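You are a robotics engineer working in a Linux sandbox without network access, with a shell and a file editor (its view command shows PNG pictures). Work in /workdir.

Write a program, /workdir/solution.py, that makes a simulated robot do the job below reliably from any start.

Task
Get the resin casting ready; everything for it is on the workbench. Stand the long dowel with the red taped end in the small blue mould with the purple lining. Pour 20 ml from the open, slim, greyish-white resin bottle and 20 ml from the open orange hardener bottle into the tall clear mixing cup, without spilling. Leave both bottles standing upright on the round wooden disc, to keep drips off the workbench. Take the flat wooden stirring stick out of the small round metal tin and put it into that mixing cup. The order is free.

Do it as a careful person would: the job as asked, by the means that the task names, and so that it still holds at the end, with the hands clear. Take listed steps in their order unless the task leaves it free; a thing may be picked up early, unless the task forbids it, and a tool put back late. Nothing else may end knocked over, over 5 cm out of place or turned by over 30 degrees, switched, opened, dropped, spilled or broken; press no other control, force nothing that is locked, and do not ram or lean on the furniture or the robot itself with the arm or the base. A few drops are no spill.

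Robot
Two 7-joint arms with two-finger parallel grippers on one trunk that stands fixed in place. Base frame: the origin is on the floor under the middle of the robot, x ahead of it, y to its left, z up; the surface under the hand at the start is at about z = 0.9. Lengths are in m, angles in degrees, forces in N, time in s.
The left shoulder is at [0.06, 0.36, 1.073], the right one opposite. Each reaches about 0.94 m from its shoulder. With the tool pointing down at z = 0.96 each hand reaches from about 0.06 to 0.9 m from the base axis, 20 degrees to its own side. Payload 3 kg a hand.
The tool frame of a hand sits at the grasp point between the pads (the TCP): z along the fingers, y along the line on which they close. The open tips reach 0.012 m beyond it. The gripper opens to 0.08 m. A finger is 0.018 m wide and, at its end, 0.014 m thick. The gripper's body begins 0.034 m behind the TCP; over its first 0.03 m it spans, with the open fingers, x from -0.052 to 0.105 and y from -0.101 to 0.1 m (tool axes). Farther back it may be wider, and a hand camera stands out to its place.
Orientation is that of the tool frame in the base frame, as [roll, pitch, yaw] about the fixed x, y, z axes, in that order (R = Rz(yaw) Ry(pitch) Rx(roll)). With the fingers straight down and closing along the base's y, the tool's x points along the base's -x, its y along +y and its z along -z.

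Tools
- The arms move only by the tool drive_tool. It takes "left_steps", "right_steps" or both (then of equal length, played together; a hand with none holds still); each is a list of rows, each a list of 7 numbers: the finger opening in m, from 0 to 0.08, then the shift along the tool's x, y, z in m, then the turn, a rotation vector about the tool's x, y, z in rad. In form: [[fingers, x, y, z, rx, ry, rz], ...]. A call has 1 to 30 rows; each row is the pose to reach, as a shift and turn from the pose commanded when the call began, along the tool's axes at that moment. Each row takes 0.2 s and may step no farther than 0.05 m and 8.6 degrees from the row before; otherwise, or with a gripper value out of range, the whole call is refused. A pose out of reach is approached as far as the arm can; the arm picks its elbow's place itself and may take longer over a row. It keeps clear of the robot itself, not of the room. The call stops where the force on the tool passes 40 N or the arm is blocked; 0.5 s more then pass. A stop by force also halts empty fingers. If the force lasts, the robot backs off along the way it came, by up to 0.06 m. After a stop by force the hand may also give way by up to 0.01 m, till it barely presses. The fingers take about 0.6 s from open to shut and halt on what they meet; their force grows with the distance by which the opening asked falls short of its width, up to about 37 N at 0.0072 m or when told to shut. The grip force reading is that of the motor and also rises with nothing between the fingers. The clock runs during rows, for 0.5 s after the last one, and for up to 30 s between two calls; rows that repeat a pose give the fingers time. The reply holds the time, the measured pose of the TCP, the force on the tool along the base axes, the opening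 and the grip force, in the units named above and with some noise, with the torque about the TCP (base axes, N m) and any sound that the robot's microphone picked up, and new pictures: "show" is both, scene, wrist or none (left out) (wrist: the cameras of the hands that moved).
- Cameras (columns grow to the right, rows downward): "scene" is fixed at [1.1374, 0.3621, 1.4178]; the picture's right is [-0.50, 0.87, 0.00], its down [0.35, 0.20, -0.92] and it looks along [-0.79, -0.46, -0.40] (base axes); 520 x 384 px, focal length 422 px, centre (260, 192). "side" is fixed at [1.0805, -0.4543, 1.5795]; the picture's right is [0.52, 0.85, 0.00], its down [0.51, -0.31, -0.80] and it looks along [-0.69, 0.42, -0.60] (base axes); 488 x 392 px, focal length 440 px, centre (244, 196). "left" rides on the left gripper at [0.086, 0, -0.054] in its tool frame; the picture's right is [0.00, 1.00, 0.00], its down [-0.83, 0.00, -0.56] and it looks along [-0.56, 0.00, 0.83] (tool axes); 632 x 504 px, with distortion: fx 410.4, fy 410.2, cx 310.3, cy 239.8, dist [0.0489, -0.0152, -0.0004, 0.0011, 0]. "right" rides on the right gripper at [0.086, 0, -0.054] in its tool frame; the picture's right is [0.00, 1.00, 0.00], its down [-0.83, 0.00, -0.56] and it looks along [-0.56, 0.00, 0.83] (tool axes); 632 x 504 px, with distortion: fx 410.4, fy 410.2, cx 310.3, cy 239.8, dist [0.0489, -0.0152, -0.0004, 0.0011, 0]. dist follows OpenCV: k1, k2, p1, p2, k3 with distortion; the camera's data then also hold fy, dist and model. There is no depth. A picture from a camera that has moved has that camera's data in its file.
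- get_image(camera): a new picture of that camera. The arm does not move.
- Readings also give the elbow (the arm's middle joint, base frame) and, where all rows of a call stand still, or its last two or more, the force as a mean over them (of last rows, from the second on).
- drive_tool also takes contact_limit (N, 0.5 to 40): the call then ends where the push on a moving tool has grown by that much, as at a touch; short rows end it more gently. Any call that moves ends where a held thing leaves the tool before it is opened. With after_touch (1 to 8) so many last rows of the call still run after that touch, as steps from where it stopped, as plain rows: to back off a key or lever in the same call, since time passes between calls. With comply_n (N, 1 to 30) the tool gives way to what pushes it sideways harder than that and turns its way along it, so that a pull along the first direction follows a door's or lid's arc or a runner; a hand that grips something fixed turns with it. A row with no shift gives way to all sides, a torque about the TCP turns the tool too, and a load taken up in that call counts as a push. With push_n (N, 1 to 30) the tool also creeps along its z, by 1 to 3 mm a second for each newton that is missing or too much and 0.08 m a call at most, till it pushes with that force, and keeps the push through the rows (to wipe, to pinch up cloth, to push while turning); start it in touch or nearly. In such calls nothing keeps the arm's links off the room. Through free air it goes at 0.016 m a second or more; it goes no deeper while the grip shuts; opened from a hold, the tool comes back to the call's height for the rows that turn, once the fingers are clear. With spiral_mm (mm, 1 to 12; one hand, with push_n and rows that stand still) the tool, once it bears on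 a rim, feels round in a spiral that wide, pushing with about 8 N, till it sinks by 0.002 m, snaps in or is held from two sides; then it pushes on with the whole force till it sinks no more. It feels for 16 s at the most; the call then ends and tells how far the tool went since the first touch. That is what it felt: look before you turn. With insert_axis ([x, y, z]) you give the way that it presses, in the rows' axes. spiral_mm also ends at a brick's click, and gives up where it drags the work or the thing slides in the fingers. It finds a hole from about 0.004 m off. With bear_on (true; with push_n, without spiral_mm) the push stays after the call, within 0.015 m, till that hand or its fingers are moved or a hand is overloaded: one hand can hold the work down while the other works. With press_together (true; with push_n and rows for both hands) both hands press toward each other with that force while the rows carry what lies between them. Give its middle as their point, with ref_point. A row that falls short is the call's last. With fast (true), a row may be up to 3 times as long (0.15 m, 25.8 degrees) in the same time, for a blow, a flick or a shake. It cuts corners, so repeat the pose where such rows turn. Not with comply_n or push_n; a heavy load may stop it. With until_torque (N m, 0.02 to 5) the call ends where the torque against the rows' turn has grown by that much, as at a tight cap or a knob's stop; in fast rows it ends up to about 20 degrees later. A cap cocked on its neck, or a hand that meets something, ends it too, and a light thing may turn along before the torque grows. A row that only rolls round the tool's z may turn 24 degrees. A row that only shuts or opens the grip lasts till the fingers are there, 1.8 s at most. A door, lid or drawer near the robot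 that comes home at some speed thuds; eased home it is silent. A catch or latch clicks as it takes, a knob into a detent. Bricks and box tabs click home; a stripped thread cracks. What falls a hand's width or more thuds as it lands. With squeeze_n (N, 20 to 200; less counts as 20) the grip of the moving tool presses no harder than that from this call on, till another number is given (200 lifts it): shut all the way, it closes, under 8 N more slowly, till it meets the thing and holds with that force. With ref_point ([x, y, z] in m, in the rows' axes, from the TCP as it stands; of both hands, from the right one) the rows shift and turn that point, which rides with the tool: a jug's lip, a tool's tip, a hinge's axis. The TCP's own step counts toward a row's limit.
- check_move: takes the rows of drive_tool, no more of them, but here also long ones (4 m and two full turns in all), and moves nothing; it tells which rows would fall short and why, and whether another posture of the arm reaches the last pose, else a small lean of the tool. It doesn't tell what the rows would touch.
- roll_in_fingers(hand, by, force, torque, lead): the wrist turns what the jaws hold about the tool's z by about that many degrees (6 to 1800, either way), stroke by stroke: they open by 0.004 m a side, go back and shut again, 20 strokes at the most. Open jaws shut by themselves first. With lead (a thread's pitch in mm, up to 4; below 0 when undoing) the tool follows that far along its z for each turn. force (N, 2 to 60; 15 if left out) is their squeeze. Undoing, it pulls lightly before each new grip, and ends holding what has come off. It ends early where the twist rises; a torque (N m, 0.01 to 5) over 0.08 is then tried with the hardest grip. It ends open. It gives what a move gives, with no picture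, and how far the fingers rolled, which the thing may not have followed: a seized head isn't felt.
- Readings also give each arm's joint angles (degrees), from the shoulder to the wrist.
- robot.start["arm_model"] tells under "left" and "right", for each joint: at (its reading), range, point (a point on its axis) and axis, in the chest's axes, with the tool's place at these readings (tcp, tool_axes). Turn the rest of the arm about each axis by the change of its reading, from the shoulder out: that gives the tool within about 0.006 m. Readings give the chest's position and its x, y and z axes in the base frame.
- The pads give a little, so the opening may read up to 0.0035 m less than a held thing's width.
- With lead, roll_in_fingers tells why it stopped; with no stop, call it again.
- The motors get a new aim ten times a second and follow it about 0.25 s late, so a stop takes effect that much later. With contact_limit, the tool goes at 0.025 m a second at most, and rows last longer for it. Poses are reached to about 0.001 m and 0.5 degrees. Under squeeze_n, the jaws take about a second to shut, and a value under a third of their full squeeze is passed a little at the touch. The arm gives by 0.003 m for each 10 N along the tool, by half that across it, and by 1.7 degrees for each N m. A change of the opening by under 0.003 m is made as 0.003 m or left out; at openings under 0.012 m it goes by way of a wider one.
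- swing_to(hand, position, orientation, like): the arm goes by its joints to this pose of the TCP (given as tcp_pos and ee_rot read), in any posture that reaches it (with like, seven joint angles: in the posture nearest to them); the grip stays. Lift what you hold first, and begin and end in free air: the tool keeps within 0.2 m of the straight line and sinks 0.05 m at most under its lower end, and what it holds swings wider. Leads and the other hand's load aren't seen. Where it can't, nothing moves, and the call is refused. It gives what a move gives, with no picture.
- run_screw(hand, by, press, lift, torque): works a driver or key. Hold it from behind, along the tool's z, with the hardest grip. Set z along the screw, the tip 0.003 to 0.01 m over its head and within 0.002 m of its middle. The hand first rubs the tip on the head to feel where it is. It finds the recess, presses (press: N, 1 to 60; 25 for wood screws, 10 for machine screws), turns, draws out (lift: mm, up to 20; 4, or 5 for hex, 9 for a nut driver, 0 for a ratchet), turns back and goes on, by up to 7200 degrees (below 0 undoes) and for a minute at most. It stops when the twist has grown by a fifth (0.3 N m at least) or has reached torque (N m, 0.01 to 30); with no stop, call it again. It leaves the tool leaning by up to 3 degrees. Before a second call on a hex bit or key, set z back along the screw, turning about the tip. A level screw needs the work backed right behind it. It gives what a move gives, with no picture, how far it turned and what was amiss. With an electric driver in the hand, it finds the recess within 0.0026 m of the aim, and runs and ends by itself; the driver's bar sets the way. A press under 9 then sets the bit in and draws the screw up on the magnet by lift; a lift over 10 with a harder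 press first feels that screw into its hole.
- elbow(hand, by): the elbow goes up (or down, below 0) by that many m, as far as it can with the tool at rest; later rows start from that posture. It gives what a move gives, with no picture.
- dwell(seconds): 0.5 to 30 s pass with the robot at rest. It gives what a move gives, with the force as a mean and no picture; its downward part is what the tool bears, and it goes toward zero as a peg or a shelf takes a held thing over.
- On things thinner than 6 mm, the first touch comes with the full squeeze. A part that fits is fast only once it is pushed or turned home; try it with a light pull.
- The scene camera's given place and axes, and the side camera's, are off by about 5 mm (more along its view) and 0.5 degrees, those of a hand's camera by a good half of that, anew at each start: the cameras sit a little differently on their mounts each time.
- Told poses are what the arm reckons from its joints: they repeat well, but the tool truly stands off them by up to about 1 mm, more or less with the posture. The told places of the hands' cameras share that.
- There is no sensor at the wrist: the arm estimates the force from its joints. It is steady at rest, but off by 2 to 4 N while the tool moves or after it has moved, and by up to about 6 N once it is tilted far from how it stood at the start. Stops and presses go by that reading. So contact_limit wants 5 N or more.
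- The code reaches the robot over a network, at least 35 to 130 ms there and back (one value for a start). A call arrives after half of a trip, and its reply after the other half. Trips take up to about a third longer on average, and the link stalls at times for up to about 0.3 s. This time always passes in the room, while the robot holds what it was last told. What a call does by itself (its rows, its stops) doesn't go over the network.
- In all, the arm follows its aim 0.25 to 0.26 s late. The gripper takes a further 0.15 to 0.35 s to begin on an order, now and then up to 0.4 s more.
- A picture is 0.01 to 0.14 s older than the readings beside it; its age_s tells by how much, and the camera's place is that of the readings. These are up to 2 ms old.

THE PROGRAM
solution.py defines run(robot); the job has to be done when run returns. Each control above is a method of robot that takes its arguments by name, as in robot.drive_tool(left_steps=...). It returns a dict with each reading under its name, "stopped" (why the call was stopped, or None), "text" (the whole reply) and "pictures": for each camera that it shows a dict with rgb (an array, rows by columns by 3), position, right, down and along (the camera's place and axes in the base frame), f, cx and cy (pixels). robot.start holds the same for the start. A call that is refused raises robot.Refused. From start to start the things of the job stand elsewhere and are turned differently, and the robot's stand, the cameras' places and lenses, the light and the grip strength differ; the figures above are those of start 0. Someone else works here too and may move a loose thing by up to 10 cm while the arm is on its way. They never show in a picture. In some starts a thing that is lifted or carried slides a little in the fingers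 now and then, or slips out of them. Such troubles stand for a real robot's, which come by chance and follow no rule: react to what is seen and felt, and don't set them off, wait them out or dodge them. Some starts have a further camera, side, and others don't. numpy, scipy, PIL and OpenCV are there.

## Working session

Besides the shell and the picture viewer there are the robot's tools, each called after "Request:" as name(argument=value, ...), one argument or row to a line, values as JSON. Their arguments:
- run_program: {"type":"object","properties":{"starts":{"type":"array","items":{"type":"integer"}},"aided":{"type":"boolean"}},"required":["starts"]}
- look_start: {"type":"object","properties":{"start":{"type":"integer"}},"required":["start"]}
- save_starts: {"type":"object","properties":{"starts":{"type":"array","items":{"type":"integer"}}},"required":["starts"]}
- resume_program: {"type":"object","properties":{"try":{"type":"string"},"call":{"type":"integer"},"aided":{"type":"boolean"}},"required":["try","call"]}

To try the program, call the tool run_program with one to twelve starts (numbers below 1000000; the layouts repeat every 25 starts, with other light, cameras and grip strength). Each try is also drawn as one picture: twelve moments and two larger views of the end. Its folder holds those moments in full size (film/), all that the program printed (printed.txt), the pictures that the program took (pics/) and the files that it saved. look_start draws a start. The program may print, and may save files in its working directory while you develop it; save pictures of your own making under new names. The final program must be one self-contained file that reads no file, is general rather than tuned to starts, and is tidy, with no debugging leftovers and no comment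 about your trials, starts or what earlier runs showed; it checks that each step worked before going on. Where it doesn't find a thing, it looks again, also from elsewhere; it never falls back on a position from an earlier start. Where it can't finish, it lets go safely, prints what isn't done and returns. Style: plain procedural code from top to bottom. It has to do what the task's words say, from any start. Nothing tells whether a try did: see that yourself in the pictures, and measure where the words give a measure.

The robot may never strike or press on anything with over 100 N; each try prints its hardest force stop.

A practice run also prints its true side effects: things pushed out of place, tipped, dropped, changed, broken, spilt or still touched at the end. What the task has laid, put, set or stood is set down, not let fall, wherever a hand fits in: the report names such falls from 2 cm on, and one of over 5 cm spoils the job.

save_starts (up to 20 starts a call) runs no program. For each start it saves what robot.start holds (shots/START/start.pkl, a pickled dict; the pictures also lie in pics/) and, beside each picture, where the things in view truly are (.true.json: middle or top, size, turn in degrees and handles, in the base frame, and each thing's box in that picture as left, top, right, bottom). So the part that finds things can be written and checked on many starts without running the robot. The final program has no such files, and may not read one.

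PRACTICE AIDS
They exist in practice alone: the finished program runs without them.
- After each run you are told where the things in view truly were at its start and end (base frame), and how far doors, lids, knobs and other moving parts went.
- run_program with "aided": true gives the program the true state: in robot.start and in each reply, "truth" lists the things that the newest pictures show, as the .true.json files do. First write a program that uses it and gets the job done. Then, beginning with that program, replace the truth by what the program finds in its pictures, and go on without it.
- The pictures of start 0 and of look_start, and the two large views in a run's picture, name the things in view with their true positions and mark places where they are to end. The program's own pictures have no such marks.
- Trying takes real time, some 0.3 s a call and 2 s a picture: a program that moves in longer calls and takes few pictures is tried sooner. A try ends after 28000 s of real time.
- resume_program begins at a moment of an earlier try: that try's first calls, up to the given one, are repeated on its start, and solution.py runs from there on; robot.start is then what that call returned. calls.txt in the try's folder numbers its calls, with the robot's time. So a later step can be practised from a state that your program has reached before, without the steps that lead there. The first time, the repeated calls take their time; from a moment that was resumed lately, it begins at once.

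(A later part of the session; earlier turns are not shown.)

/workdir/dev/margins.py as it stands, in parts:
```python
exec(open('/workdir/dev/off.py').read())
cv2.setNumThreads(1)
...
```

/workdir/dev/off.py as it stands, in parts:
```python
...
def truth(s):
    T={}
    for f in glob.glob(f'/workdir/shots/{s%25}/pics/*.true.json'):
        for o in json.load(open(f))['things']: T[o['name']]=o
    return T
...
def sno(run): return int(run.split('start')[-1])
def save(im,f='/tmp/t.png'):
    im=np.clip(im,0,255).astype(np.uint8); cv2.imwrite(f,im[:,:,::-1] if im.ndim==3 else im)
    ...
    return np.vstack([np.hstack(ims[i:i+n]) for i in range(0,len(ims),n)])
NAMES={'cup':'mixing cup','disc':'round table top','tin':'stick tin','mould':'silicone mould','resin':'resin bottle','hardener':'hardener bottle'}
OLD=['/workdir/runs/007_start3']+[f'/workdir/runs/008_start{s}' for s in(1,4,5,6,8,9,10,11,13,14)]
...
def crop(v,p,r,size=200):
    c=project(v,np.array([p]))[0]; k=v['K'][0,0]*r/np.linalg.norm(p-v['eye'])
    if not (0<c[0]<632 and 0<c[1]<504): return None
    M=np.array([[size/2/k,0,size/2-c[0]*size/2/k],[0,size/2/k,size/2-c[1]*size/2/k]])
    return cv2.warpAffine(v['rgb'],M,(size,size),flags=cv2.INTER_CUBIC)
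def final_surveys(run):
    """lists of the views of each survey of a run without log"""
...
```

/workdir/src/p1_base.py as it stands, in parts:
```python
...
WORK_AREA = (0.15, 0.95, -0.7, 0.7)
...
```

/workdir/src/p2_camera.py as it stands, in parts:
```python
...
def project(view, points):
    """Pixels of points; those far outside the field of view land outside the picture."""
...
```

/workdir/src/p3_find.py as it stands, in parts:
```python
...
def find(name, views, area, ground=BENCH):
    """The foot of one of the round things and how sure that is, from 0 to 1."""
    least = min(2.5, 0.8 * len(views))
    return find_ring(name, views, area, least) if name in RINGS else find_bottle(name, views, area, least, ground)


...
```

```bash
cd /workdir; sed -n 1250,1640p solution.py
```

```text
    raise Trouble(f'the {hold.name} could not be measured out')


def stand_on_disc(job, hold, alone):
    """Set the held bottle down on the disc and draw the hand back."""
    for _ in range(4):
        move(job, 'right', upright(job, hold), pace=0.02)
        disc = locate(job, 'disc')
        paths = place_paths(tool_pose(job, 'right'), hold.grip, disc, alone)
        key = choose(job, 'right', paths, obstacles_round(job, 'cup'), bottle_load(hold), f'stand the {hold.name} on the disc')
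        _, over, down, _, clear = paths[key]
        move(job, 'right', over, shifted(down, 0.035 * UP), pace=0.03)
        slid, view = check_hold(job, hold)
        score = find_ring('disc', [view], around(disc, 0.005), 0.2)[1]
        if score < 0.25:
            move(job, 'right', shifted(over, 0.08 * UP), pace=0.02)
            seen, _ = watch(job, 'left', 'disc', disc)
            if apart(seen, disc) > 0.015:
                relocate(job, 'disc', seen)
                continue
            move(job, 'right', shifted(down, 0.035 * UP), pace=0.03)
        if not slid and touch(job, 'right', shifted(down, -0.008 * UP)):
            set_fingers(job, 'right', 0.08)
            move(job, 'right', backed_off(tool_pose(job, 'right')), pace=0.015)
            move(job, 'right', clear)
            return
    raise Trouble(f'the {hold.name} bottle found no footing on the disc')


def on_disc(job, name):
    """The foot of a bottle if it stands upright on the disc, else None."""
    disc = locate(job, 'disc')
    foot, score = find(name, job.views, around(disc, DISC_RADIUS), BENCH + DISC_HEIGHT)
    return foot if score > 0.6 * SURE[name] and apart(foot, disc) < DISC_RADIUS - BOTTLE[1, 0] else None


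def bottle_done(job, name):
    return name in job.poured and on_disc(job, name) is not None


def do_bottle(job, name):
    """Pour the dose from a bottle, unless that is done, and stand the bottle on the disc."""
    foot = on_disc(job, name)
    foot = locate(job, name) if foot is None else foot
    job.clutter = without(job.clutter, foot, 0.045)
    alone = all(on_disc(job, neighbour) is None for neighbour in ('resin', 'hardener') if neighbour != name)
    hold, lift = take_bottle(job, name, foot)
    try:
        move(job, 'right', lift[1], pace=0.02)
        try:
            if name not in job.poured:
                pour(job, hold)
        finally:
            if holds(job, 'right'):
                stand_on_disc(job, hold, alone)
    finally:
        if holds(job, 'right'):
            move(job, 'right', upright(job, hold), pace=0.02)
            put_back(job, 'right', [pose @ np.linalg.inv(BOTTLE_GRIP) @ hold.grip for pose in lift])


# ---------------------------------------------------------------- the stick and the dowel

def leaning(foot, azimuth, lean):
    """A rod's pose: its z runs up the rod, which leans toward azimuth, and its x points out of its upper side."""
    return frame(foot, turn(UP, azimuth) @ turn([0, 1, 0], lean) @ turn(UP, 180))


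def rod_pose(foot, way):
    return leaning(foot, bearing(way), np.degrees(np.arccos(unit(way)[2])))


def along(pose, distance):
    return shifted(pose, distance * pose[:3, 2])


def rod_points(pose, start, end):
    return carried(pose, np.arange(start, end, 0.008)[:, None] * UP)


def rod_load(grip, span):
    """Points on a span of a held rod and on the fingers, in the tool's axes."""
    return np.vstack([rod_points(np.linalg.inv(grip), *span), fingers(0.02)])


def rod_grab_path(job, hand, rod, grip):
    """The way down to a grasp along the fingers, and up from it."""
    grasp = rod @ grip
    near, lifted = along(grasp, -0.06), shifted(grasp, 0.08 * unit(UP + rod[2, 2] * rod[:3, 2]))
    return [hovering(job, hand, near, HOVER), shifted(near, 0.04 * UP), near, grasp, lifted, hovering(job, hand, lifted, HOVER)]


def plan_rod(job, name, rod, span, grips, ways_on, obstacles):
    """The hand, grip, path and posture for taking a rod; grips that also serve to put it in its place come first."""
    paths = {hand: {key: rod_grab_path(job, hand, rod, grip) for key, grip in grips.items()} for hand in HANDS}
    takes = sorted([(merit / (1 + 5 * abs(grips[key][2, 3] - 0.6 * span[1])), (hand, key), joints) for hand in HANDS
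                    for merit, key, joints in options(job, hand, paths[hand], obstacles, NOTHING)], key=lambda take: -take[0])
    direct = []
    for merit, (hand, key), joints in takes:
        grip = grips[key]
        places = options(job, hand, ways_on(paths[hand][key][-1], grip), obstacles, rod_load(grip, span), joints)
        direct += [(min(merit, places[0][0]), (hand, key), joints)] if places else []
        if sum(option[0] > 0.7 * merit for option in direct) > 3:
            break
    (hand, key), joints = best_untried(job, direct or takes, f'take the {name}')
    return hand, grips[key], paths[hand][key], joints


def stick_grips():
    """The tool's poses in the stick's axes that take its upper end by the flat faces."""
    spot = (STICK_LENGTH - 0.008) * UP
    return {(swing, flip): along(frame(spot, turn([1, 0, 0], swing) @ aim(flip, 90)), -0.002 - 0.00015 * abs(swing))
            for swing in (-32, -16, 0, 16, 32) for flip in (90, 270)}


def stick_place_paths(start, grip, cup):
    """Ways to lower the stick into the middle of the cup, upright or leaning a little toward the robot."""
    paths = {}
    for spin, lean in product(range(0, 360, 15), (0, 10)):
        down = leaning(cup + 0.004 * UP, bearing(-cup), lean) @ standing(np.zeros(3), spin) @ grip
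        over, away = shifted(down, (CUP_HEIGHT + 0.03) * UP), along(down, -0.05)
        paths[spin, lean] = [start, over, down, away, shifted(away, 0.05 * UP)]
    return paths


def dowel_grips():
    """The tool's poses in the axes of the lying dowel, with the finger tips just above the bench top."""
    grips = {}
    for spot, tilt, flip in product(range(25, 221, 5), (-26, -13, 0, 13, 26), (0, 180)):
        axes = turn([0, 1, 0], tilt - 90) @ turn(UP, flip)
        tips = 0.009 * abs(np.sin(np.radians(tilt))) + 0.001 - DOWEL_RADIUS
        grips[spot, tilt, flip] = frame(np.array([tips, 0, spot / 1000]) - 0.012 * axes[:, 2], axes)
    return grips


def dowel_place_paths(start, grip, mould, obstacles):
    """The taped end goes down into the mould and over to its wall, while the shaft is leant onto the opposite rim.

    There are none for a grip close to the tip, and none on which the tip would pass near an obstacle."""
    paths, tree, tip = {}, cKDTree(obstacles), np.linalg.inv(grip)[:3, 3]
    for azimuth in range(-180, 180, 15) if grip[2, 3] > 0.078 else ():
        poses = [leaning(mould - aside * heading(azimuth) + 0.0205 * UP, azimuth, lean)
                 for aside, lean in np.linspace((0.006, 20), (0.012, 38), 4)]
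        over, away = along(poses[0], 0.06) @ grip, along(poses[-1] @ grip, -0.06)
        top = shifted(over, 0.09 * UP)
        if tree.query([carried(pose, tip) for pose in in_steps([start, top], 0.02, 5)])[0].min() > 0.035:
            paths[azimuth] = [start, top, over, *[pose @ grip for pose in poses], away, shifted(away, 0.12 * UP)]
    return paths


def dowel_lay_paths(start, grip, obstacles):
    """Ways to lay the held dowel down where it has the most room round it."""
    tree = cKDTree(obstacles[:, :2])
    lying = {(x, y, azimuth): leaning([x, y, BENCH + DOWEL_RADIUS] - 0.5 * DOWEL_LENGTH * heading(azimuth), azimuth, 90)
             for x, y, azimuth in variants((0.58, 0.2, 165), (0.15, 0.3, 165), (7, 13, 12))}
    roomy = sorted(lying, key=lambda key: -tree.query(rod_points(lying[key], 0, DOWEL_LENGTH)[:, :2])[0].min())[:100]
    return {key: [start, raised(lying[key] @ grip, start[2, 3]), lying[key] @ grip] for key in roomy}


def stick_in_hand(view, tool, grip):
    """The tool's pose in the held stick's axes, by where the hand's camera sees the stick end, and how sure that is."""
    poses = tool @ slides(np.zeros(3), variants(np.zeros(6), (0, 0, 0, 0, 30, 2), (1, 1, 1, 1, 61, 11))) @ np.linalg.inv(grip)
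    line = poses[:, :3, 3], poses[:, :3, 3] + STICK_LENGTH * poses[:, :3, 2], np.linspace(-0.25, 0.55, 65)
    colour = strip(view, view['log'], *line, 0)[0]
    alike = above(np.linalg.norm(colour - np.median(colour[:, 21:], 1)[:, None], axis=-1), 0.7, 0.35)
    shown = (ridge(view, *line, 0.003)[0] * alike).reshape(61, 11, -1)
    score = shown[..., 22:41].mean(-1).max(1) ** 3 - shown[..., :19].mean(-1).max(1)
    return np.linalg.inv(poses[11 * np.argmax(score) + 5]) @ tool, float(score.max())


def dowel_in_hand(view, tool, grip):
    """The tool's pose in the held dowel's axes as the other hand's view shows it, and how sure that is."""
    hide(view, carried(tool, PALM))
    best = np.zeros(6)
    for spans, counts in (((0.06, 0, 0.009, 0, 30, 0), (41, 1, 7, 1, 61, 1)),
                          ((0.003, 0, 0.002, 0, 1.5, 0), (9, 1, 5, 1, 13, 1))):
        tries = variants(best, spans, counts)
        poses = tool @ slides(np.zeros(3), tries) @ np.linalg.inv(grip)
        score = np.mean(dowel_fit([view], poses[:, :3, 3], poses[:, :3, 3] + DOWEL_LENGTH * poses[:, :3, 2], 0.3), 0)
        k = np.argmax(score - 0.04 * np.linalg.norm(tries[:, ::2] / (0.01, 0.005, 10), axis=1))
        best = tries[k]
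    return np.linalg.inv(poses[k]) @ tool, float(score[k])


def dowel_shown(view, dowel):
    """How clearly a close view shows the lying dowel at its supposed place, or just beside that."""
    tips = dowel[:3, 3] + np.linspace(-0.003, 0.003, 7)[:, None] * dowel[:3, 1]
    return float(dowel_fit([view], tips, tips + DOWEL_LENGTH * dowel[:3, 2], 0.15)[1].max())


def approach_rod(job, hand, path, joints):
    """Bring the open fingers near a rod; returns the view from there."""
    job.opening[hand] = 0.02
    swing_to(job, hand, path[0], joints)
    move(job, hand, *path[1:3])
    return look(job, hand)


def lift_rod(job, hand, name, path):
    grasp, lifted, hover = path[3:]
    move(job, hand, along(grasp, -0.008), pace=0.012)
    move(job, hand, grasp, pace=0.002)
    set_fingers(job, hand, 0)
    if not holds(job, hand) or finger_gap(job, hand) > 0.009:
        raise Trouble(f'the fingers did not close on the {name}')
    move(job, hand, lifted, pace=0.012)
    move(job, hand, hover, pace=0.025)


def release_rod(job, hand, name, away, clear):
    if not holds(job, hand):
        raise Trouble(f'the {name} is not in the hand')
    set_fingers(job, hand, 0.02)
    job.released.add(name)
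    move(job, hand, away, pace=0.012)
    move(job, hand, clear)


def stick_done(job):
    """The stick was let go on the cup's bottom, and it no longer shows in the tin."""
    if 'stick' not in job.released or find_stick(job.views, locate(job, 'tin'))[2] > SURE['stick']:
        return False
    job.rods['stick'] = circle(locate(job, 'cup') + (CUP_HEIGHT + 0.012) * UP, CUP_RADIUS)
    return True


def stand_in_cup(job, hand, grip):
    """Carry the held stick over the cup and, once they are seen lined up, lower it to the bottom and let it go."""
    for _ in range(6):
        cup = locate(job, 'cup')
        paths = stick_place_paths(tool_pose(job, hand), grip, cup)
        _, over, down, away, clear = paths[choose(job, hand, paths, obstacles_round(job, 'cup'),
                                                  rod_load(grip, (0, STICK_LENGTH)), 'put the stick into the cup')]
        move(job, hand, over, pace=0.025)
        view = look(job, hand)
        held, score = stick_in_hand(view, tool_pose(job, hand), grip)
        if score > SURE['stick'] and gap(held, grip)[1] > 5.5:
            grip = held
            continue
        seen, score = find('cup', [view], around(cup, 0.03))
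        if score < SURE['cup']:
            seen, _ = watch(job, other(hand), 'cup', cup)
        if apart(seen, cup) < 0.008:
            move(job, hand, shifted(down, 0.025 * UP), pace=0.012)
            touch(job, hand, down)
            return release_rod(job, hand, 'stick', away, clear)
        relocate(job, 'cup', seen)
    raise Trouble('the stick could not be lined up with the cup')


def do_stick(job):
    """Take the stick out of the tin and stand it in the cup."""
    tin, cup = locate(job, 'tin'), locate(job, 'cup')
    foot, way, score = find_stick(job.views, tin)
    if score < SURE['stick']:
        raise Trouble('the stick is not in the tin')
    hand, grip, path, joints = plan_rod(job, 'stick', rod_pose(foot, way), (0, STICK_LENGTH), stick_grips(),
                                        lambda start, grip: stick_place_paths(start, grip, cup), obstacles_round(job, 'cup'))
    seen, score = find('tin', [approach_rod(job, hand, path, joints)], around(tin, 0.03))
    if score < 0.15 or apart(seen, tin) > 0.006:
        raise Trouble('the tin is no longer where it was')
    try:
        lift_rod(job, hand, 'stick', path)
        stand_in_cup(job, hand, grip)
    finally:
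        if holds(job, hand):
            put_back(job, hand, path[3:])


def dowel_done(job):
    """The dowel was let go in the mould, and it shows standing there."""
    if 'dowel' not in job.released:
        return False
    tip, end, score = find_standing_dowel(job.views, locate(job, 'mould'))
    if score > SURE['standing dowel']:
        job.rods['dowel'] = np.linspace(tip, end, 30)
    return 'dowel' in job.rods


def stand_in_mould(job, hand, grip):
    """Carry the held dowel over the mould and, once the other hand has seen them lined up, lean it in.

    Returns False, with the dowel still in the hand, where its grip doesn't allow that."""
    for _ in range(6):
        mould, obstacles = locate(job, 'mould'), obstacles_round(job, 'cup', 'mould')
        paths = dowel_place_paths(tool_pose(job, hand), grip, mould, obstacles)
        found = options(job, hand, paths, obstacles, rod_load(grip, (0.06, DOWEL_LENGTH)), joint_angles(job, hand))
        if not found:
            break
        _, top, over, *inward, away, clear = paths[best_untried(job, found, 'put the dowel into the mould')[0]]
        move(job, hand, top, over, pace=0.025)
        if not options(job, other(hand), lookouts(other(hand), mould, over[:3, 1]), obstacles, NOTHING):
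            move(job, hand, top, pace=0.025)
            continue
        seen, view = watch(job, other(hand), 'mould', mould, over[:3, 1])
        held, score = dowel_in_hand(view, tool_pose(job, hand), grip)
        slid = gap(np.linalg.inv(held), np.linalg.inv(grip))[0]
        if score > SURE['dowel'] and slid < 0.005 and apart(seen, mould) < 0.005:
            move(job, hand, inward[0], pace=0.01)
            move(job, hand, *inward[1:], pace=0.005, swing=1.5)
            release_rod(job, hand, 'dowel', away, clear)
            return True
        move(job, hand, top, pace=0.025)
        if apart(seen, mould) >= 0.005:
            relocate(job, 'mould', seen)
        if score > SURE['dowel']:
            grip[:] = held
    return False


def do_dowel(job):
    """Stand the dowel in the mould or, if it can't be gripped for that where it lies, lay it in a free place."""
    mould = locate(job, 'mould')
    tip, end, score = find_dowel(job.views)
    if score < SURE['dowel']:
        raise Trouble('the dowel is not to be found')
    dowel, obstacles = rod_pose(tip, end - tip), obstacles_round(job, 'cup', 'mould')
    hand, grip, path, joints = plan_rod(job, 'dowel', dowel, (0.06, DOWEL_LENGTH), dowel_grips(),
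                                        lambda start, grip: dowel_place_paths(start, grip, mould, obstacles), obstacles)
    score = dowel_shown(approach_rod(job, hand, path, joints), dowel)
    if score < SURE['dowel']:
        raise Trouble('the dowel is no longer where it was')
    try:
        lift_rod(job, hand, 'dowel', path)
        if not stand_in_mould(job, hand, grip):
            move(job, hand, path[-1], pace=0.025)
            taken = np.vstack([obstacles, circle(mould, 0.12), circle(locate(job, 'disc'), DISC_RADIUS)])
            paths = dowel_lay_paths(path[-1], grip, taken)
            key = choose(job, hand, paths, obstacles, rod_load(grip, (0, DOWEL_LENGTH)), 'lay the dowel down')
            put_back(job, hand, paths[key][::-1])
            set_fingers(job, hand, 0.02)
    finally:
        if holds(job, hand):
            put_back(job, hand, path[3:])


# ---------------------------------------------------------------- the job

# Each step as (what it is, the check that it is done, the doing).
STEPS = [('pouring 20 ml of resin and standing its bottle on the disc',
          lambda job: bottle_done(job, 'resin'), lambda job: do_bottle(job, 'resin')),
         ('pouring 20 ml of hardener and standing its bottle on the disc',
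          lambda job: bottle_done(job, 'hardener'), lambda job: do_bottle(job, 'hardener')),
         ('putting the stirring stick into the mixing cup', stick_done, do_stick),
         ('standing the dowel in the mould', dowel_done, do_dowel)]
TRIES = 6


def is_done(job, check):
    try:
        return check(job)
    except Trouble:
        return False


def work(job):
    """Survey the bench and take up the first step that isn't done, till none is left or none has a try left."""
    tries = Counter()
    while True:
        survey(job)
        job.undone = [step for step in STEPS if not is_done(job, step[1])]
        due = [step for step in job.undone if tries[step] < TRIES]
        if not due:
            return
        step = min(due, key=lambda step: tries[step] // 3)
        tries[step] += 1
        try:
            step[2](job)
        except (Trouble, job.robot.Refused) as trouble:
            print(f'Setback in {step[0]}: {trouble}')
            job.setbacks += 1
        let_go(job)


def run(robot):
    job = SimpleNamespace(robot=robot, now=robot.start, arm={hand: arm_model(robot.start, hand) for hand in HANDS},
                          opening={hand: 0.08 for hand in HANDS}, mount={}, bench={}, seen={}, tried=Counter(),
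                          setbacks=0, goal={}, poured={}, released=set(), undone=STEPS)
    try:
        work(job)
    except (Trouble, robot.Refused) as trouble:
        print(f'Stopping: {trouble}')
    for name, amount in job.poured.items():
        print(f'Poured {amount:.1f} ml of {name}.')
    for what, _, _ in job.undone:
        print(f'Not done: {what}.')
```

```bash
cd /workdir; cat > /tmp/endcheck.py <<'E'
import sys
exec(open('/workdir/dev/off.py').read())
rows=[]
for run in sys.argv[1:]:
    V=final_surveys(run)[-1]()
    T=truth(sno(run))
    ims=[]
    for name,r,dz,n in (('mixing cup',0.075,0,3),('silicone mould',0.05,0.01,2),('round table top',0.14,0.04,1)):
        p=np.array(T[name]['centre'])+[0,0,dz]
        cs=[]
        for v in V:
            px=project(v,np.array([p]))[0]
            if 70<px[0]<560 and 70<px[1]<330:
                d=p-v['eye']; cs.append((abs(d[2])/np.linalg.norm(d),v))
        cs.sort(key=lambda c:c[0])
        pick=[cs[int(k)][1] for k in np.linspace(0,len(cs)-1,n)] if cs else []
        ims+=[crop(v,p,r,180) for v in pick]+[np.zeros((180,180,3),np.uint8)]*(n-len(pick))
    row=np.ascontiguousarray(np.hstack(ims)); cv2.putText(row,run.split('_')[1],(4,14),0,0.5,(255,255,0),1)
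    rows.append(row)
save(np.vstack(rows))
E
python3 /tmp/endcheck.py 026_start123 026_start127 026_start138 026_start140 026_start142 026_start130 026_start134 026_start128
```

```text
Traceback (most recent call last):
  File "/tmp/endcheck.py", line 9, in <module>
    p=np.array(T[name]['centre'])+[0,0,dz]
               ~^^^^^^
KeyError: 'mixing cup'
```

View /tmp/t.png

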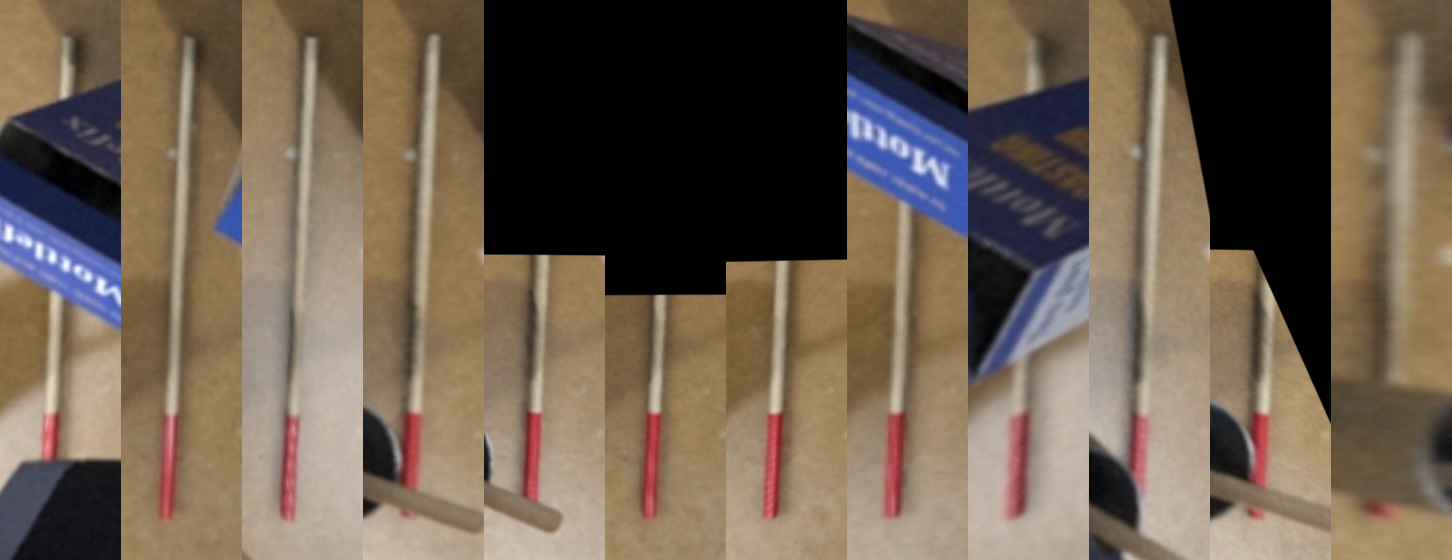

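```bash
cd /workdir; cat > /tmp/endcheck.py <<'E'
import sys
exec(open('/workdir/dev/off.py').read())
rows=[]
for run in sys.argv[1:]:
    V=final_surveys(run)[-1]()
    ims=[]
    for name,r,dz,n in (('cup',0.075,0.047,3),('mould',0.05,0.04,2),('disc',0.14,0.05,1)):
        p=find(name,V,WORK_AREA)[0]+[0,0,dz]
        cs=[]
        for v in V:
            px=project(v,np.array([p]))[0]
            if 70<px[0]<560 and 70<px[1]<330:
                d=p-v['eye']; cs.append((abs(d[2])/np.linalg.norm(d),v))
        cs.sort(key=lambda c:c[0])
        pick=[cs[int(k)][1] for k in np.linspace(0,len(cs)-1,n)] if cs else []
        ims+=[crop(v,p,r,180) for v in pick]+[np.zeros((180,180,3),np.uint8)]*(n-len(pick))
    row=np.ascontiguousarray(np.hstack(ims)); cv2.putText(row,run.split('_')[1],(4,14),0,0.5,(255,255,0),1)
    rows.append(row)
save(np.vstack(rows),'/tmp/end.png')
E
cp /tmp/endcheck.py dev/endcheck.py; python3 /tmp/endcheck.py 026_start123 026_start127 026_start138 026_start140 026_start142 026_start130 026_start134 026_start128 && ls -la /tmp/end.png
```

```text
-rw-r--r-- 1 agent agent 2314609 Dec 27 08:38 /tmp/end.png
```

View /tmp/end.png

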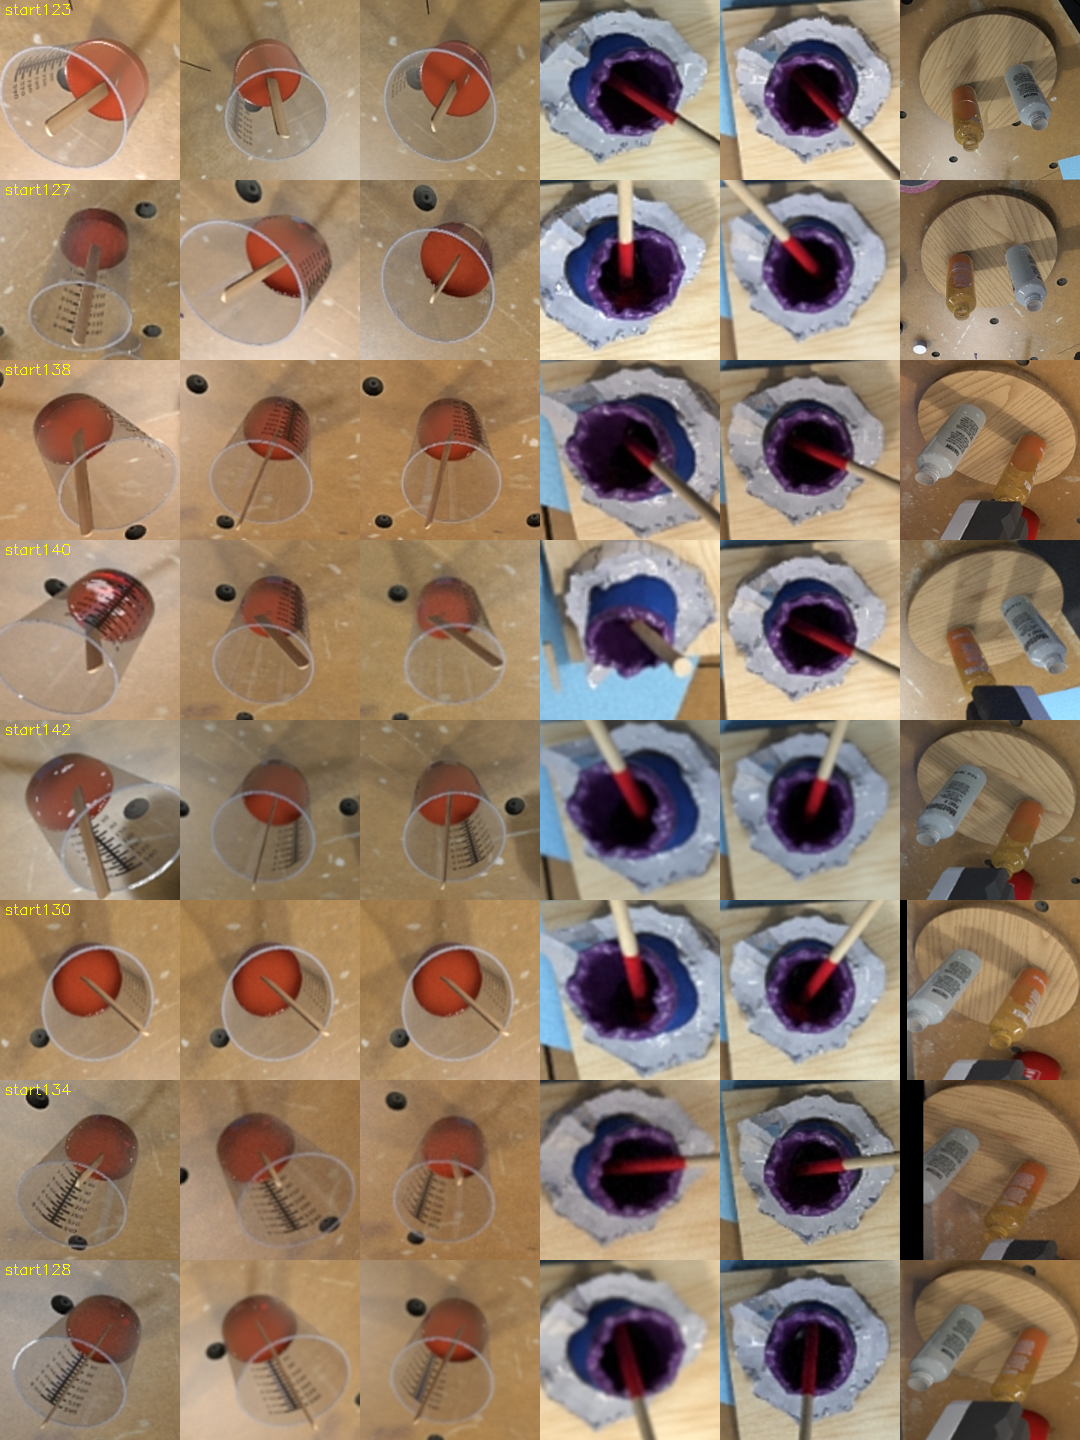

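```bash
cd /workdir; cmp solution.py dev/final_v3.py && echo same; df -h /workdir | tail -1
```

```text
same
/dev/vda        252G  6.5G   75G   8% /
```

Request:
run_program(
  starts=[100,207,308,410,512,619,722,804],
)

```text
start 100: the program ran to its end; ended at 776 s after 485 calls; force stops 0; side effects: none; picture: runs/027_start100/film.png
truly, at the start (base frame, m): taped dowel middle [0.362, 0.282, 0.903], turned -7.0 degrees; silicone mould middle [0.397, 0.104, 0.931], turned 90.0 degrees; resin bottle middle [0.436, -0.185, 0.96], turned 2.0 degrees; mixing cup middle [0.623, -0.085, 0.947], turned 90.0 degrees; round table top middle [0.4, -0.337, 0.909], turned -4.0 degrees; hardener bottle middle [0.629, -0.399, 0.96], turned -150.0 degrees; stirring stick middle [0.571, 0.231, 0.954], turned 85.0 degrees; resin box lid middle [0.424, 0.379, 1.042], turned to 36.5 degrees (shut 0.0, open 170.0); crumpled cling film middle [0.398, 0.099, 0.918]; stick tin middle [0.56, 0.22, 0.934], turned 90.0 degrees; plywood offcut middle [0.414, 0.141, 0.906], turned 94.0 degrees; measuring cup middle [0.568, 0.132, 0.916], turned -120.0 degrees; measuring cup middle [0.574, 0.064, 0.916], turned 110.0 degrees; putty plug middle [0.77, 0.145, 1.007], turned 90.0 degrees; resin box middle [0.423, 0.38, 0.963], turned 60.0 degrees; paper towel middle [0.306, 0.046, 0.896], its own corners [[0.385, -0.117, 0.9], [0.462, 0.136, 0.9], [0.223, 0.209, 0.899], [0.193, -0.042, 0.828]], 95% lying open
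truly, at the end (base frame, m): taped dowel middle [0.341, 0.137, 1.011], turned -30.0 degrees; silicone mould middle [0.399, 0.103, 0.931], turned 90.0 degrees; resin bottle middle [0.356, -0.325, 0.978], turned 77.0 degrees; mixing cup middle [0.623, -0.085, 0.947], turned 90.0 degrees; round table top middle [0.4, -0.337, 0.909], turned -4.0 degrees; hardener bottle middle [0.447, -0.348, 0.978], turned -88.0 degrees; stirring stick middle [0.62, -0.084, 0.961], turned 109.0 degrees; resin box lid middle [0.424, 0.379, 1.042], turned to 36.5 degrees (shut 0.0, open 170.0); sheathing tape middle [0.43, -0.6, 0.93], turned 90.0 degrees; resin box middle [0.423, 0.38, 0.963], turned 60.0 degrees; tape scrap middle [0.355, 0.621, 0.911], turned 26.0 degrees; paint stand middle [0.409, 0.636, 0.925], turned 24.0 degrees; paint stand middle [0.259, 0.688, 0.925], turned 82.0 degrees
truly, parts that move: resin box lid turns from 0 (shut) to 170 (open) degrees: 36.5 at the start, 36.5 to 36.5 on the way, 36.5 at the end
Poured 19.9 ml of resin.
Poured 21.4 ml of hardener.

start 207: the program ran to its end; ended at 811 s after 490 calls; force stops 0; side effects: none; picture: runs/027_start207/film.png
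truly, at the start (base frame, m): taped dowel middle [0.362, 0.282, 0.903], turned -7.0 degrees; silicone mould middle [0.398, 0.103, 0.931], turned 90.0 degrees; resin bottle middle [0.491, -0.124, 0.96], turned -95.0 degrees; mixing cup middle [0.69, -0.022, 0.947], turned 29.0 degrees; round table top middle [0.355, -0.291, 0.909], turned -93.0 degrees; hardener bottle middle [0.694, -0.228, 0.96], turned -32.0 degrees; stirring stick middle [0.571, 0.231, 0.954], turned 85.0 degrees; putty plug middle [0.771, 0.145, 1.007], turned 90.0 degrees; resin box lid middle [0.424, 0.379, 1.042], turned to 36.5 degrees (shut 0.0, open 170.0); stick tin middle [0.56, 0.22, 0.934], turned 90.0 degrees; vase middle [0.771, 0.145, 0.96], turned 90.0 degrees; measuring cup middle [0.569, 0.132, 0.916], turned -120.0 degrees; measuring cup middle [0.575, 0.064, 0.916], turned 110.0 degrees; resin box middle [0.423, 0.379, 0.963], turned 60.0 degrees; plywood offcut middle [0.415, 0.141, 0.906], turned 94.0 degrees; crumpled cling film middle [0.398, 0.098, 0.918]
truly, at the end (base frame, m): taped dowel middle [0.34, 0.135, 1.011], turned -30.0 degrees; silicone mould middle [0.398, 0.103, 0.931], turned 90.0 degrees; resin bottle middle [0.308, -0.293, 0.978], turned -66.0 degrees; mixing cup middle [0.69, -0.022, 0.947], turned 29.0 degrees; round table top middle [0.355, -0.291, 0.909], turned -93.0 degrees; hardener bottle middle [0.387, -0.257, 0.978], turned 74.0 degrees; stirring stick middle [0.687, -0.022, 0.961], turned 53.0 degrees; resin box lid middle [0.424, 0.379, 1.042], turned to 36.5 degrees (shut 0.0, open 170.0); sheathing tape middle [0.43, -0.6, 0.93], turned 90.0 degrees; resin box middle [0.423, 0.379, 0.963], turned 60.0 degrees; tape scrap middle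 [0.355, 0.621, 0.911], turned 26.0 degrees; paint stand middle [0.409, 0.636, 0.925], turned 24.0 degrees; paint stand middle [0.259, 0.688, 0.925], turned 82.0 degrees
truly, parts that move: resin box lid turns from 0 (shut) to 170 (open) degrees: 36.5 at the start, 36.5 to 36.5 on the way, 36.5 at the end
Poured 20.9 ml of resin.
Poured 21.9 ml of hardener.

start 308: the program ran to its end; ended at 783 s after 483 calls; force stops 0; side effects: none; picture: runs/027_start308/film.png
truly, at the start (base frame, m): taped dowel middle [0.412, 0.282, 0.903], turned -7.0 degrees; silicone mould middle [0.447, 0.104, 0.931], turned 90.0 degrees; resin bottle middle [0.672, -0.254, 0.96], turned 173.0 degrees; mixing cup middle [0.615, -0.093, 0.947], turned 80.0 degrees; round table top middle [0.476, -0.361, 0.909], turned 135.0 degrees; hardener bottle middle [0.682, -0.369, 0.96], turned 70.0 degrees; stirring stick middle [0.621, 0.231, 0.954], turned 85.0 degrees; resin box lid middle [0.474, 0.379, 1.042], turned to 36.5 degrees (shut 0.0, open 170.0); sheathing tape middle [0.48, -0.6, 0.93], turned 90.0 degrees; crumpled cling film middle [0.448, 0.099, 0.918]; putty scrap middle [0.686, -0.194, 0.901], turned 62.0 degrees; plywood offcut middle [0.464, 0.141, 0.906], turned 94.0 degrees; masking tape middle [0.7, -0.5, 0.917], turned 90.0 degrees; bottle cap middle [0.75, -0.37, 0.908], turned 90.0 degrees; bottle cap middle [0.75, -0.3, 0.908], turned 90.0 degrees; stick tin middle [0.61, 0.22, 0.934], turned 90.0 degrees
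truly, at the end (base frame, m): taped dowel middle [0.417, 0.161, 1.011], turned -59.0 degrees; silicone mould middle [0.45, 0.103, 0.931], turned 90.0 degrees; resin bottle middle [0.435, -0.337, 0.978], turned -82.0 degrees; mixing cup middle [0.615, -0.093, 0.947], turned 80.0 degrees; round table top middle [0.476, -0.361, 0.909], turned 135.0 degrees; hardener bottle middle [0.5, -0.401, 0.978], turned -125.0 degrees; stirring stick middle [0.629, -0.094, 0.958], turned -8.0 degrees; resin box lid middle [0.474, 0.379, 1.042], turned to 36.5 degrees (shut 0.0, open 170.0); sheathing tape middle [0.48, -0.6, 0.93], turned 90.0 degrees; resin box middle [0.473, 0.38, 0.963], turned 60.0 degrees; tape scrap middle [0.405, 0.621, 0.911], turned 26.0 degrees; paint stand middle [0.459, 0.636, 0.925], turned 24.0 degrees; paint stand middle [0.309, 0.688, 0.925], turned 82.0 degrees
truly, parts that move: resin box lid turns from 0 (shut) to 170 (open) degrees: 36.5 at the start, 36.5 to 36.5 on the way, 36.5 at the end
Poured 19.9 ml of resin.
Poured 19.1 ml of hardener.

start 410: the program ran to its end; ended at 811 s after 510 calls; force stops 0; side effects: none; picture: runs/027_start410/film.png
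truly, at the start (base frame, m): taped dowel middle [0.383, 0.31, 0.903], turned 2.0 degrees; silicone mould middle [0.397, 0.104, 0.931], turned 90.0 degrees; resin bottle middle [0.528, -0.356, 0.96], turned -69.0 degrees; mixing cup middle [0.513, -0.078, 0.947], turned 21.0 degrees; round table top middle [0.324, -0.397, 0.909], turned -86.0 degrees; hardener bottle middle [0.667, -0.018, 0.96], turned 160.0 degrees; stirring stick middle [0.571, 0.231, 0.954], turned 85.0 degrees; bottle cap middle [0.7, -0.3, 0.908], turned 90.0 degrees; putty scrap middle [0.636, -0.194, 0.901], turned 62.0 degrees; bottle cap middle [0.7, -0.37, 0.908], turned 90.0 degrees; resin box lid middle [0.424, 0.379, 1.042], turned to 36.5 degrees (shut 0.0, open 170.0); crumpled cling film middle [0.398, 0.099, 0.918]; stick tin middle [0.56, 0.22, 0.934], turned 90.0 degrees; measuring cup middle [0.568, 0.132, 0.916], turned -120.0 degrees; plywood offcut middle [0.414, 0.141, 0.906], turned 94.0 degrees; measuring cup middle [0.574, 0.064, 0.916], turned 110.0 degrees
truly, at the end (base frame, m): taped dowel middle [0.337, 0.119, 1.011], turned -14.0 degrees; silicone mould middle [0.401, 0.103, 0.931], turned 91.0 degrees; resin bottle middle [0.277, -0.397, 0.978], turned -54.0 degrees; mixing cup middle [0.513, -0.078, 0.947], turned 21.0 degrees; round table top middle [0.324, -0.397, 0.909], turned -86.0 degrees; hardener bottle middle [0.371, -0.385, 0.978], turned -109.0 degrees; stirring stick middle [0.528, -0.077, 0.959], turned 6.0 degrees; resin box lid middle [0.424, 0.379, 1.042], turned to 36.5 degrees (shut 0.0, open 170.0); sheathing tape middle [0.43, -0.6, 0.93], turned 90.0 degrees; resin box middle [0.423, 0.38, 0.963], turned 60.0 degrees; tape scrap middle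 [0.355, 0.621, 0.911], turned 26.0 degrees; paint stand middle [0.409, 0.636, 0.925], turned 24.0 degrees; paint stand middle [0.259, 0.688, 0.925], turned 82.0 degrees
truly, parts that move: resin box lid turns from 0 (shut) to 170 (open) degrees: 36.5 at the start, 36.5 to 36.5 on the way, 36.5 at the end
Poured 20.6 ml of resin.
Poured 19.4 ml of hardener.

start 512: the program ran to its end; ended at 756 s after 474 calls; force stops 0; side effects: none; picture: runs/027_start512/film.png
truly, at the start (base frame, m): taped dowel middle [0.362, 0.232, 0.903], turned -7.0 degrees; silicone mould middle [0.397, 0.054, 0.931], turned 90.0 degrees; resin bottle middle [0.59, -0.229, 0.96], turned 179.0 degrees; mixing cup middle [0.635, -0.078, 0.947], turned 28.0 degrees; round table top middle [0.394, -0.39, 0.909], turned -89.0 degrees; hardener bottle middle [0.799, -0.223, 0.96], turned -50.0 degrees; stirring stick middle [0.571, 0.181, 0.954], turned 85.0 degrees; resin box lid middle [0.424, 0.329, 1.042], turned to 36.5 degrees (shut 0.0, open 170.0); putty plug middle [0.77, 0.095, 1.007], turned 90.0 degrees; stick tin middle [0.56, 0.17, 0.934], turned 90.0 degrees; bottle cap middle [0.7, -0.35, 0.908], turned 90.0 degrees; putty scrap middle [0.636, -0.244, 0.901], turned 62.0 degrees; bottle cap middle [0.7, -0.42, 0.908], turned 90.0 degrees; resin box middle [0.423, 0.33, 0.963], turned 60.0 degrees; vase middle [0.77, 0.095, 0.96], turned 90.0 degrees; measuring cup middle [0.568, 0.082, 0.916], turned -120.0 degrees
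truly, at the end (base frame, m): taped dowel middle [0.336, 0.072, 1.011], turned -15.0 degrees; silicone mould middle [0.399, 0.054, 0.931], turned 90.0 degrees; resin bottle middle [0.354, -0.366, 0.978], turned -107.0 degrees; mixing cup middle [0.635, -0.078, 0.947], turned 28.0 degrees; round table top middle [0.394, -0.39, 0.909], turned -89.0 degrees; hardener bottle middle [0.442, -0.377, 0.978], turned 54.0 degrees; stirring stick middle [0.633, -0.077, 0.961], turned 55.0 degrees; resin box lid middle [0.424, 0.329, 1.042], turned to 36.5 degrees (shut 0.0, open 170.0); sheathing tape middle [0.43, -0.65, 0.93], turned 90.0 degrees; paint stand middle [0.409, 0.586, 0.925], turned 24.0 degrees; tape scrap middle [0.355, 0.571, 0.911], turned 26.0 degrees; paint stand middle [0.377, 0.67, 0.924], turned 102.0 degrees; paint stand middle [0.259, 0.638, 0.925], turned 82.0 degrees; resin box middle [0.423, 0.33, 0.963], turned 60.0 degrees
truly, parts that move: resin box lid turns from 0 (shut) to 170 (open) degrees: 36.5 at the start, 36.5 to 36.5 on the way, 36.5 at the end
Poured 20.6 ml of resin.
Poured 21.1 ml of hardener.

start 619: the program ran to its end; ended at 953 s after 578 calls; force stops 0; side effects: none; picture: runs/027_start619/film.png
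truly, at the start (base frame, m): taped dowel middle [0.362, 0.282, 0.903], turned -7.0 degrees; silicone mould middle [0.398, 0.103, 0.931], turned 90.0 degrees; resin bottle middle [0.565, -0.057, 0.96], turned -73.0 degrees; mixing cup middle [0.665, -0.129, 0.947], turned -95.0 degrees; round table top middle [0.338, -0.367, 0.909], turned -68.0 degrees; hardener bottle middle [0.701, -0.003, 0.96], turned 59.0 degrees; stirring stick middle [0.571, 0.231, 0.954], turned 85.0 degrees; resin box lid middle [0.424, 0.379, 1.042], turned to 36.5 degrees (shut 0.0, open 170.0); putty plug middle [0.771, 0.145, 1.007], turned 90.0 degrees; stick tin middle [0.56, 0.22, 0.934], turned 90.0 degrees; bottle cap middle [0.7, -0.3, 0.908], turned 90.0 degrees; bottle cap middle [0.7, -0.37, 0.908], turned 90.0 degrees; measuring cup middle [0.569, 0.132, 0.916], turned -120.0 degrees; putty scrap middle [0.636, -0.194, 0.901], turned 62.0 degrees; measuring cup middle [0.575, 0.064, 0.916], turned 110.0 degrees; masking tape middle [0.65, -0.5, 0.917], turned 90.0 degrees
truly, at the end (base frame, m): taped dowel middle [0.34, 0.139, 1.01], turned -30.0 degrees; silicone mould middle [0.398, 0.103, 0.931], turned 90.0 degrees; resin bottle middle [0.294, -0.354, 0.978], turned 122.0 degrees; mixing cup middle [0.669, -0.127, 0.947], turned -95.0 degrees; round table top middle [0.338, -0.367, 0.909], turned -68.0 degrees; hardener bottle middle [0.385, -0.38, 0.978], turned -109.0 degrees; stirring stick middle [0.685, -0.12, 0.959], turned 28.0 degrees; resin box lid middle [0.424, 0.379, 1.042], turned to 36.5 degrees (shut 0.0, open 170.0); sheathing tape middle [0.43, -0.6, 0.93], turned 90.0 degrees; resin box middle [0.423, 0.379, 0.963], turned 60.0 degrees; tape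 scrap middle [0.355, 0.621, 0.911], turned 26.0 degrees; paint stand middle [0.409, 0.636, 0.925], turned 24.0 degrees; paint stand middle [0.259, 0.688, 0.925], turned 82.0 degrees
truly, parts that move: resin box lid turns from 0 (shut) to 170 (open) degrees: 36.5 at the start, 36.5 to 36.5 on the way, 36.5 at the end
Setback in putting the stirring stick into the mixing cup: there is no clear way to put the stick into the cup
Poured 19.1 ml of resin.
Poured 20.4 ml of hardener.

start 722: the program ran to its end; ended at 807 s after 497 calls; force stops 0; side effects: none; picture: runs/027_start722/film.png
truly, at the start (base frame, m): taped dowel middle [0.412, 0.332, 0.903], turned -7.0 degrees; silicone mould middle [0.447, 0.154, 0.931], turned 90.0 degrees; resin bottle middle [0.553, 0.051, 0.96], turned 165.0 degrees; mixing cup middle [0.643, -0.02, 0.947], turned 168.0 degrees; round table top middle [0.401, -0.334, 0.909], turned 30.0 degrees; hardener bottle middle [0.798, 0.033, 0.96], turned 173.0 degrees; stirring stick middle [0.621, 0.281, 0.954], turned 85.0 degrees; resin box lid middle [0.474, 0.429, 1.042], turned to 36.5 degrees (shut 0.0, open 170.0); resin box middle [0.473, 0.43, 0.963], turned 60.0 degrees; stick tin middle [0.61, 0.27, 0.934], turned 90.0 degrees; putty plug middle [0.82, 0.195, 1.007], turned 90.0 degrees; measuring cup middle [0.618, 0.182, 0.916], turned -120.0 degrees; plywood offcut middle [0.464, 0.191, 0.906], turned 94.0 degrees; crumpled cling film middle [0.448, 0.149, 0.918]; putty scrap middle [0.686, -0.144, 0.901], turned 62.0 degrees; measuring cup middle [0.624, 0.114, 0.916], turned 110.0 degrees
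truly, at the end (base frame, m): taped dowel middle [0.393, 0.185, 1.012], turned -30.0 degrees; silicone mould middle [0.451, 0.154, 0.931], turned 90.0 degrees; resin bottle middle [0.354, -0.333, 0.978], turned -51.0 degrees; mixing cup middle [0.643, -0.02, 0.947], turned 168.0 degrees; round table top middle [0.401, -0.334, 0.909], turned 30.0 degrees; hardener bottle middle [0.444, -0.358, 0.978], turned -106.0 degrees; stirring stick middle [0.64, -0.016, 0.961], turned -167.0 degrees; resin box lid middle [0.474, 0.429, 1.042], turned to 36.5 degrees (shut 0.0, open 170.0); resin box middle [0.473, 0.43, 0.963], turned 60.0 degrees; sheathing tape middle [0.48, -0.55, 0.93], turned 90.0 degrees; tape measure middle [0.381, -0.73, 0.933], turned 110.0 degrees; tape scrap middle [0.405, 0.671, 0.911], turned 26.0 degrees; paint stand middle [0.459, 0.686, 0.925], turned 24.0 degrees
truly, parts that move: resin box lid turns from 0 (shut) to 170 (open) degrees: 36.5 at the start, 36.5 to 36.5 on the way, 36.5 at the end
Poured 19.9 ml of resin.
Poured 19.1 ml of hardener.

start 804: the program ran to its end; ended at 773 s after 482 calls; force stops 0; side effects: none; picture: runs/027_start804/film.png
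truly, at the start (base frame, m): taped dowel middle [0.556, 0.29, 0.903], turned 179.0 degrees; silicone mould middle [0.397, 0.104, 0.931], turned 90.0 degrees; resin bottle middle [0.396, -0.176, 0.96], turned -65.0 degrees; mixing cup middle [0.687, -0.055, 0.947], turned 74.0 degrees; round table top middle [0.382, -0.347, 0.909], turned -176.0 degrees; hardener bottle middle [0.782, -0.134, 0.96], turned -72.0 degrees; stirring stick middle [0.571, 0.231, 0.954], turned 85.0 degrees; resin box lid middle [0.424, 0.379, 1.042], turned to 36.5 degrees (shut 0.0, open 170.0); stick tin middle [0.56, 0.22, 0.934], turned 90.0 degrees; measuring cup middle [0.568, 0.132, 0.916], turned -120.0 degrees; putty plug middle [0.77, 0.145, 1.007], turned 90.0 degrees; measuring cup middle [0.574, 0.064, 0.916], turned 110.0 degrees; plywood offcut middle [0.414, 0.141, 0.906], turned 94.0 degrees; crumpled cling film middle [0.398, 0.099, 0.918]; resin box middle [0.423, 0.38, 0.963], turned 60.0 degrees; bottle cap middle [0.7, -0.3, 0.908], turned 90.0 degrees
truly, at the end (base frame, m): taped dowel middle [0.366, 0.159, 1.011], turned -60.0 degrees; silicone mould middle [0.399, 0.101, 0.931], turned 91.0 degrees; resin bottle middle [0.334, -0.346, 0.978], turned -65.0 degrees; mixing cup middle [0.687, -0.055, 0.947], turned 74.0 degrees; round table top middle [0.382, -0.347, 0.909], turned -176.0 degrees; hardener bottle middle [0.43, -0.335, 0.978], turned 78.0 degrees; stirring stick middle [0.684, -0.053, 0.961], turned 94.0 degrees; resin box lid middle [0.424, 0.379, 1.042], turned to 36.5 degrees (shut 0.0, open 170.0); sheathing tape middle [0.43, -0.6, 0.93], turned 90.0 degrees; resin box middle [0.423, 0.38, 0.963], turned 60.0 degrees; tape scrap middle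 [0.355, 0.621, 0.911], turned 26.0 degrees; paint stand middle [0.409, 0.636, 0.925], turned 24.0 degrees; paint stand middle [0.259, 0.688, 0.925], turned 82.0 degrees
truly, parts that move: resin box lid turns from 0 (shut) to 170 (open) degrees: 36.5 at the start, 36.5 to 36.5 on the way, 36.5 at the end
Poured 20.1 ml of resin.
Poured 19.1 ml of hardener.
```

```bash
cd /workdir; python3 dev/endcheck.py 027_start100 027_start207 027_start308 027_start410 027_start512 027_start619 027_start722 027_start804 && ls -la /tmp/end.png; wc -l runs/027_start619/calls.txt; sed -n 60,130p runs/027_start619/calls.txt | cut -c1-160
```

```text
-rw-r--r-- 1 agent agent 2350787 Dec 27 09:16 /tmp/end.png
578 runs/027_start619/calls.txt
60 80.1 s get_image
61 81.9 s drive_tool
62 83.0 s dwell
63 83.0 s get_image
64 85.4 s swing_to
65 113.2 s swing_to
66 114.6 s drive_tool
67 115.7 s dwell
68 115.7 s get_image
69 117.2 s drive_tool
70 118.2 s dwell
71 118.3 s get_image
72 119.9 s drive_tool
73 121.7 s drive_tool
74 122.8 s dwell
75 122.8 s get_image
76 125.5 s drive_tool
77 126.5 s drive_tool
78 133.4 s drive_tool
79 134.5 s dwell
80 134.7 s get_image
81 139.1 s drive_tool
82 140.2 s dwell
83 140.3 s get_image
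84 142.6 s drive_tool
85 147.1 s dwell
86 150.3 s drive_tool
87 151.9 s dwell
88 153.0 s dwell
89 153.0 s get_image
90 157.9 s drive_tool
91 158.9 s dwell
92 159.0 s get_image
93 161.3 s drive_tool
94 165.9 s dwell
95 169.1 s drive_tool
96 170.7 s dwell
97 171.7 s dwell
98 171.8 s get_image
99 176.3 s drive_tool
100 177.4 s dwell
101 177.5 s get_image
102 179.7 s drive_tool
103 184.3 s dwell
104 187.5 s drive_tool
105 189.1 s dwell
106 190.1 s dwell
107 190.2 s get_image
108 192.4 s drive_tool
109 197.3 s drive_tool
110 198.4 s dwell
111 198.4 s get_image
112 202.0 s drive_tool
113 205.8 s swing_to
114 207.4 s drive_tool
115 208.4 s dwell
116 208.5 s get_image
117 210.1 s drive_tool
118 213.4 s swing_to
119 215.6 s drive_tool
120 221.4 s drive_tool
121 222.6 s drive_tool
122 224.2 s drive_tool
123 226.0 s drive_tool
124 227.8 s drive_tool
125 228.9 s drive_tool
126 230.1 s drive_tool
127 231.5 s drive_tool
128 235.7 s swing_to
129 238.7 s drive_tool
130 239.8 s dwell
```

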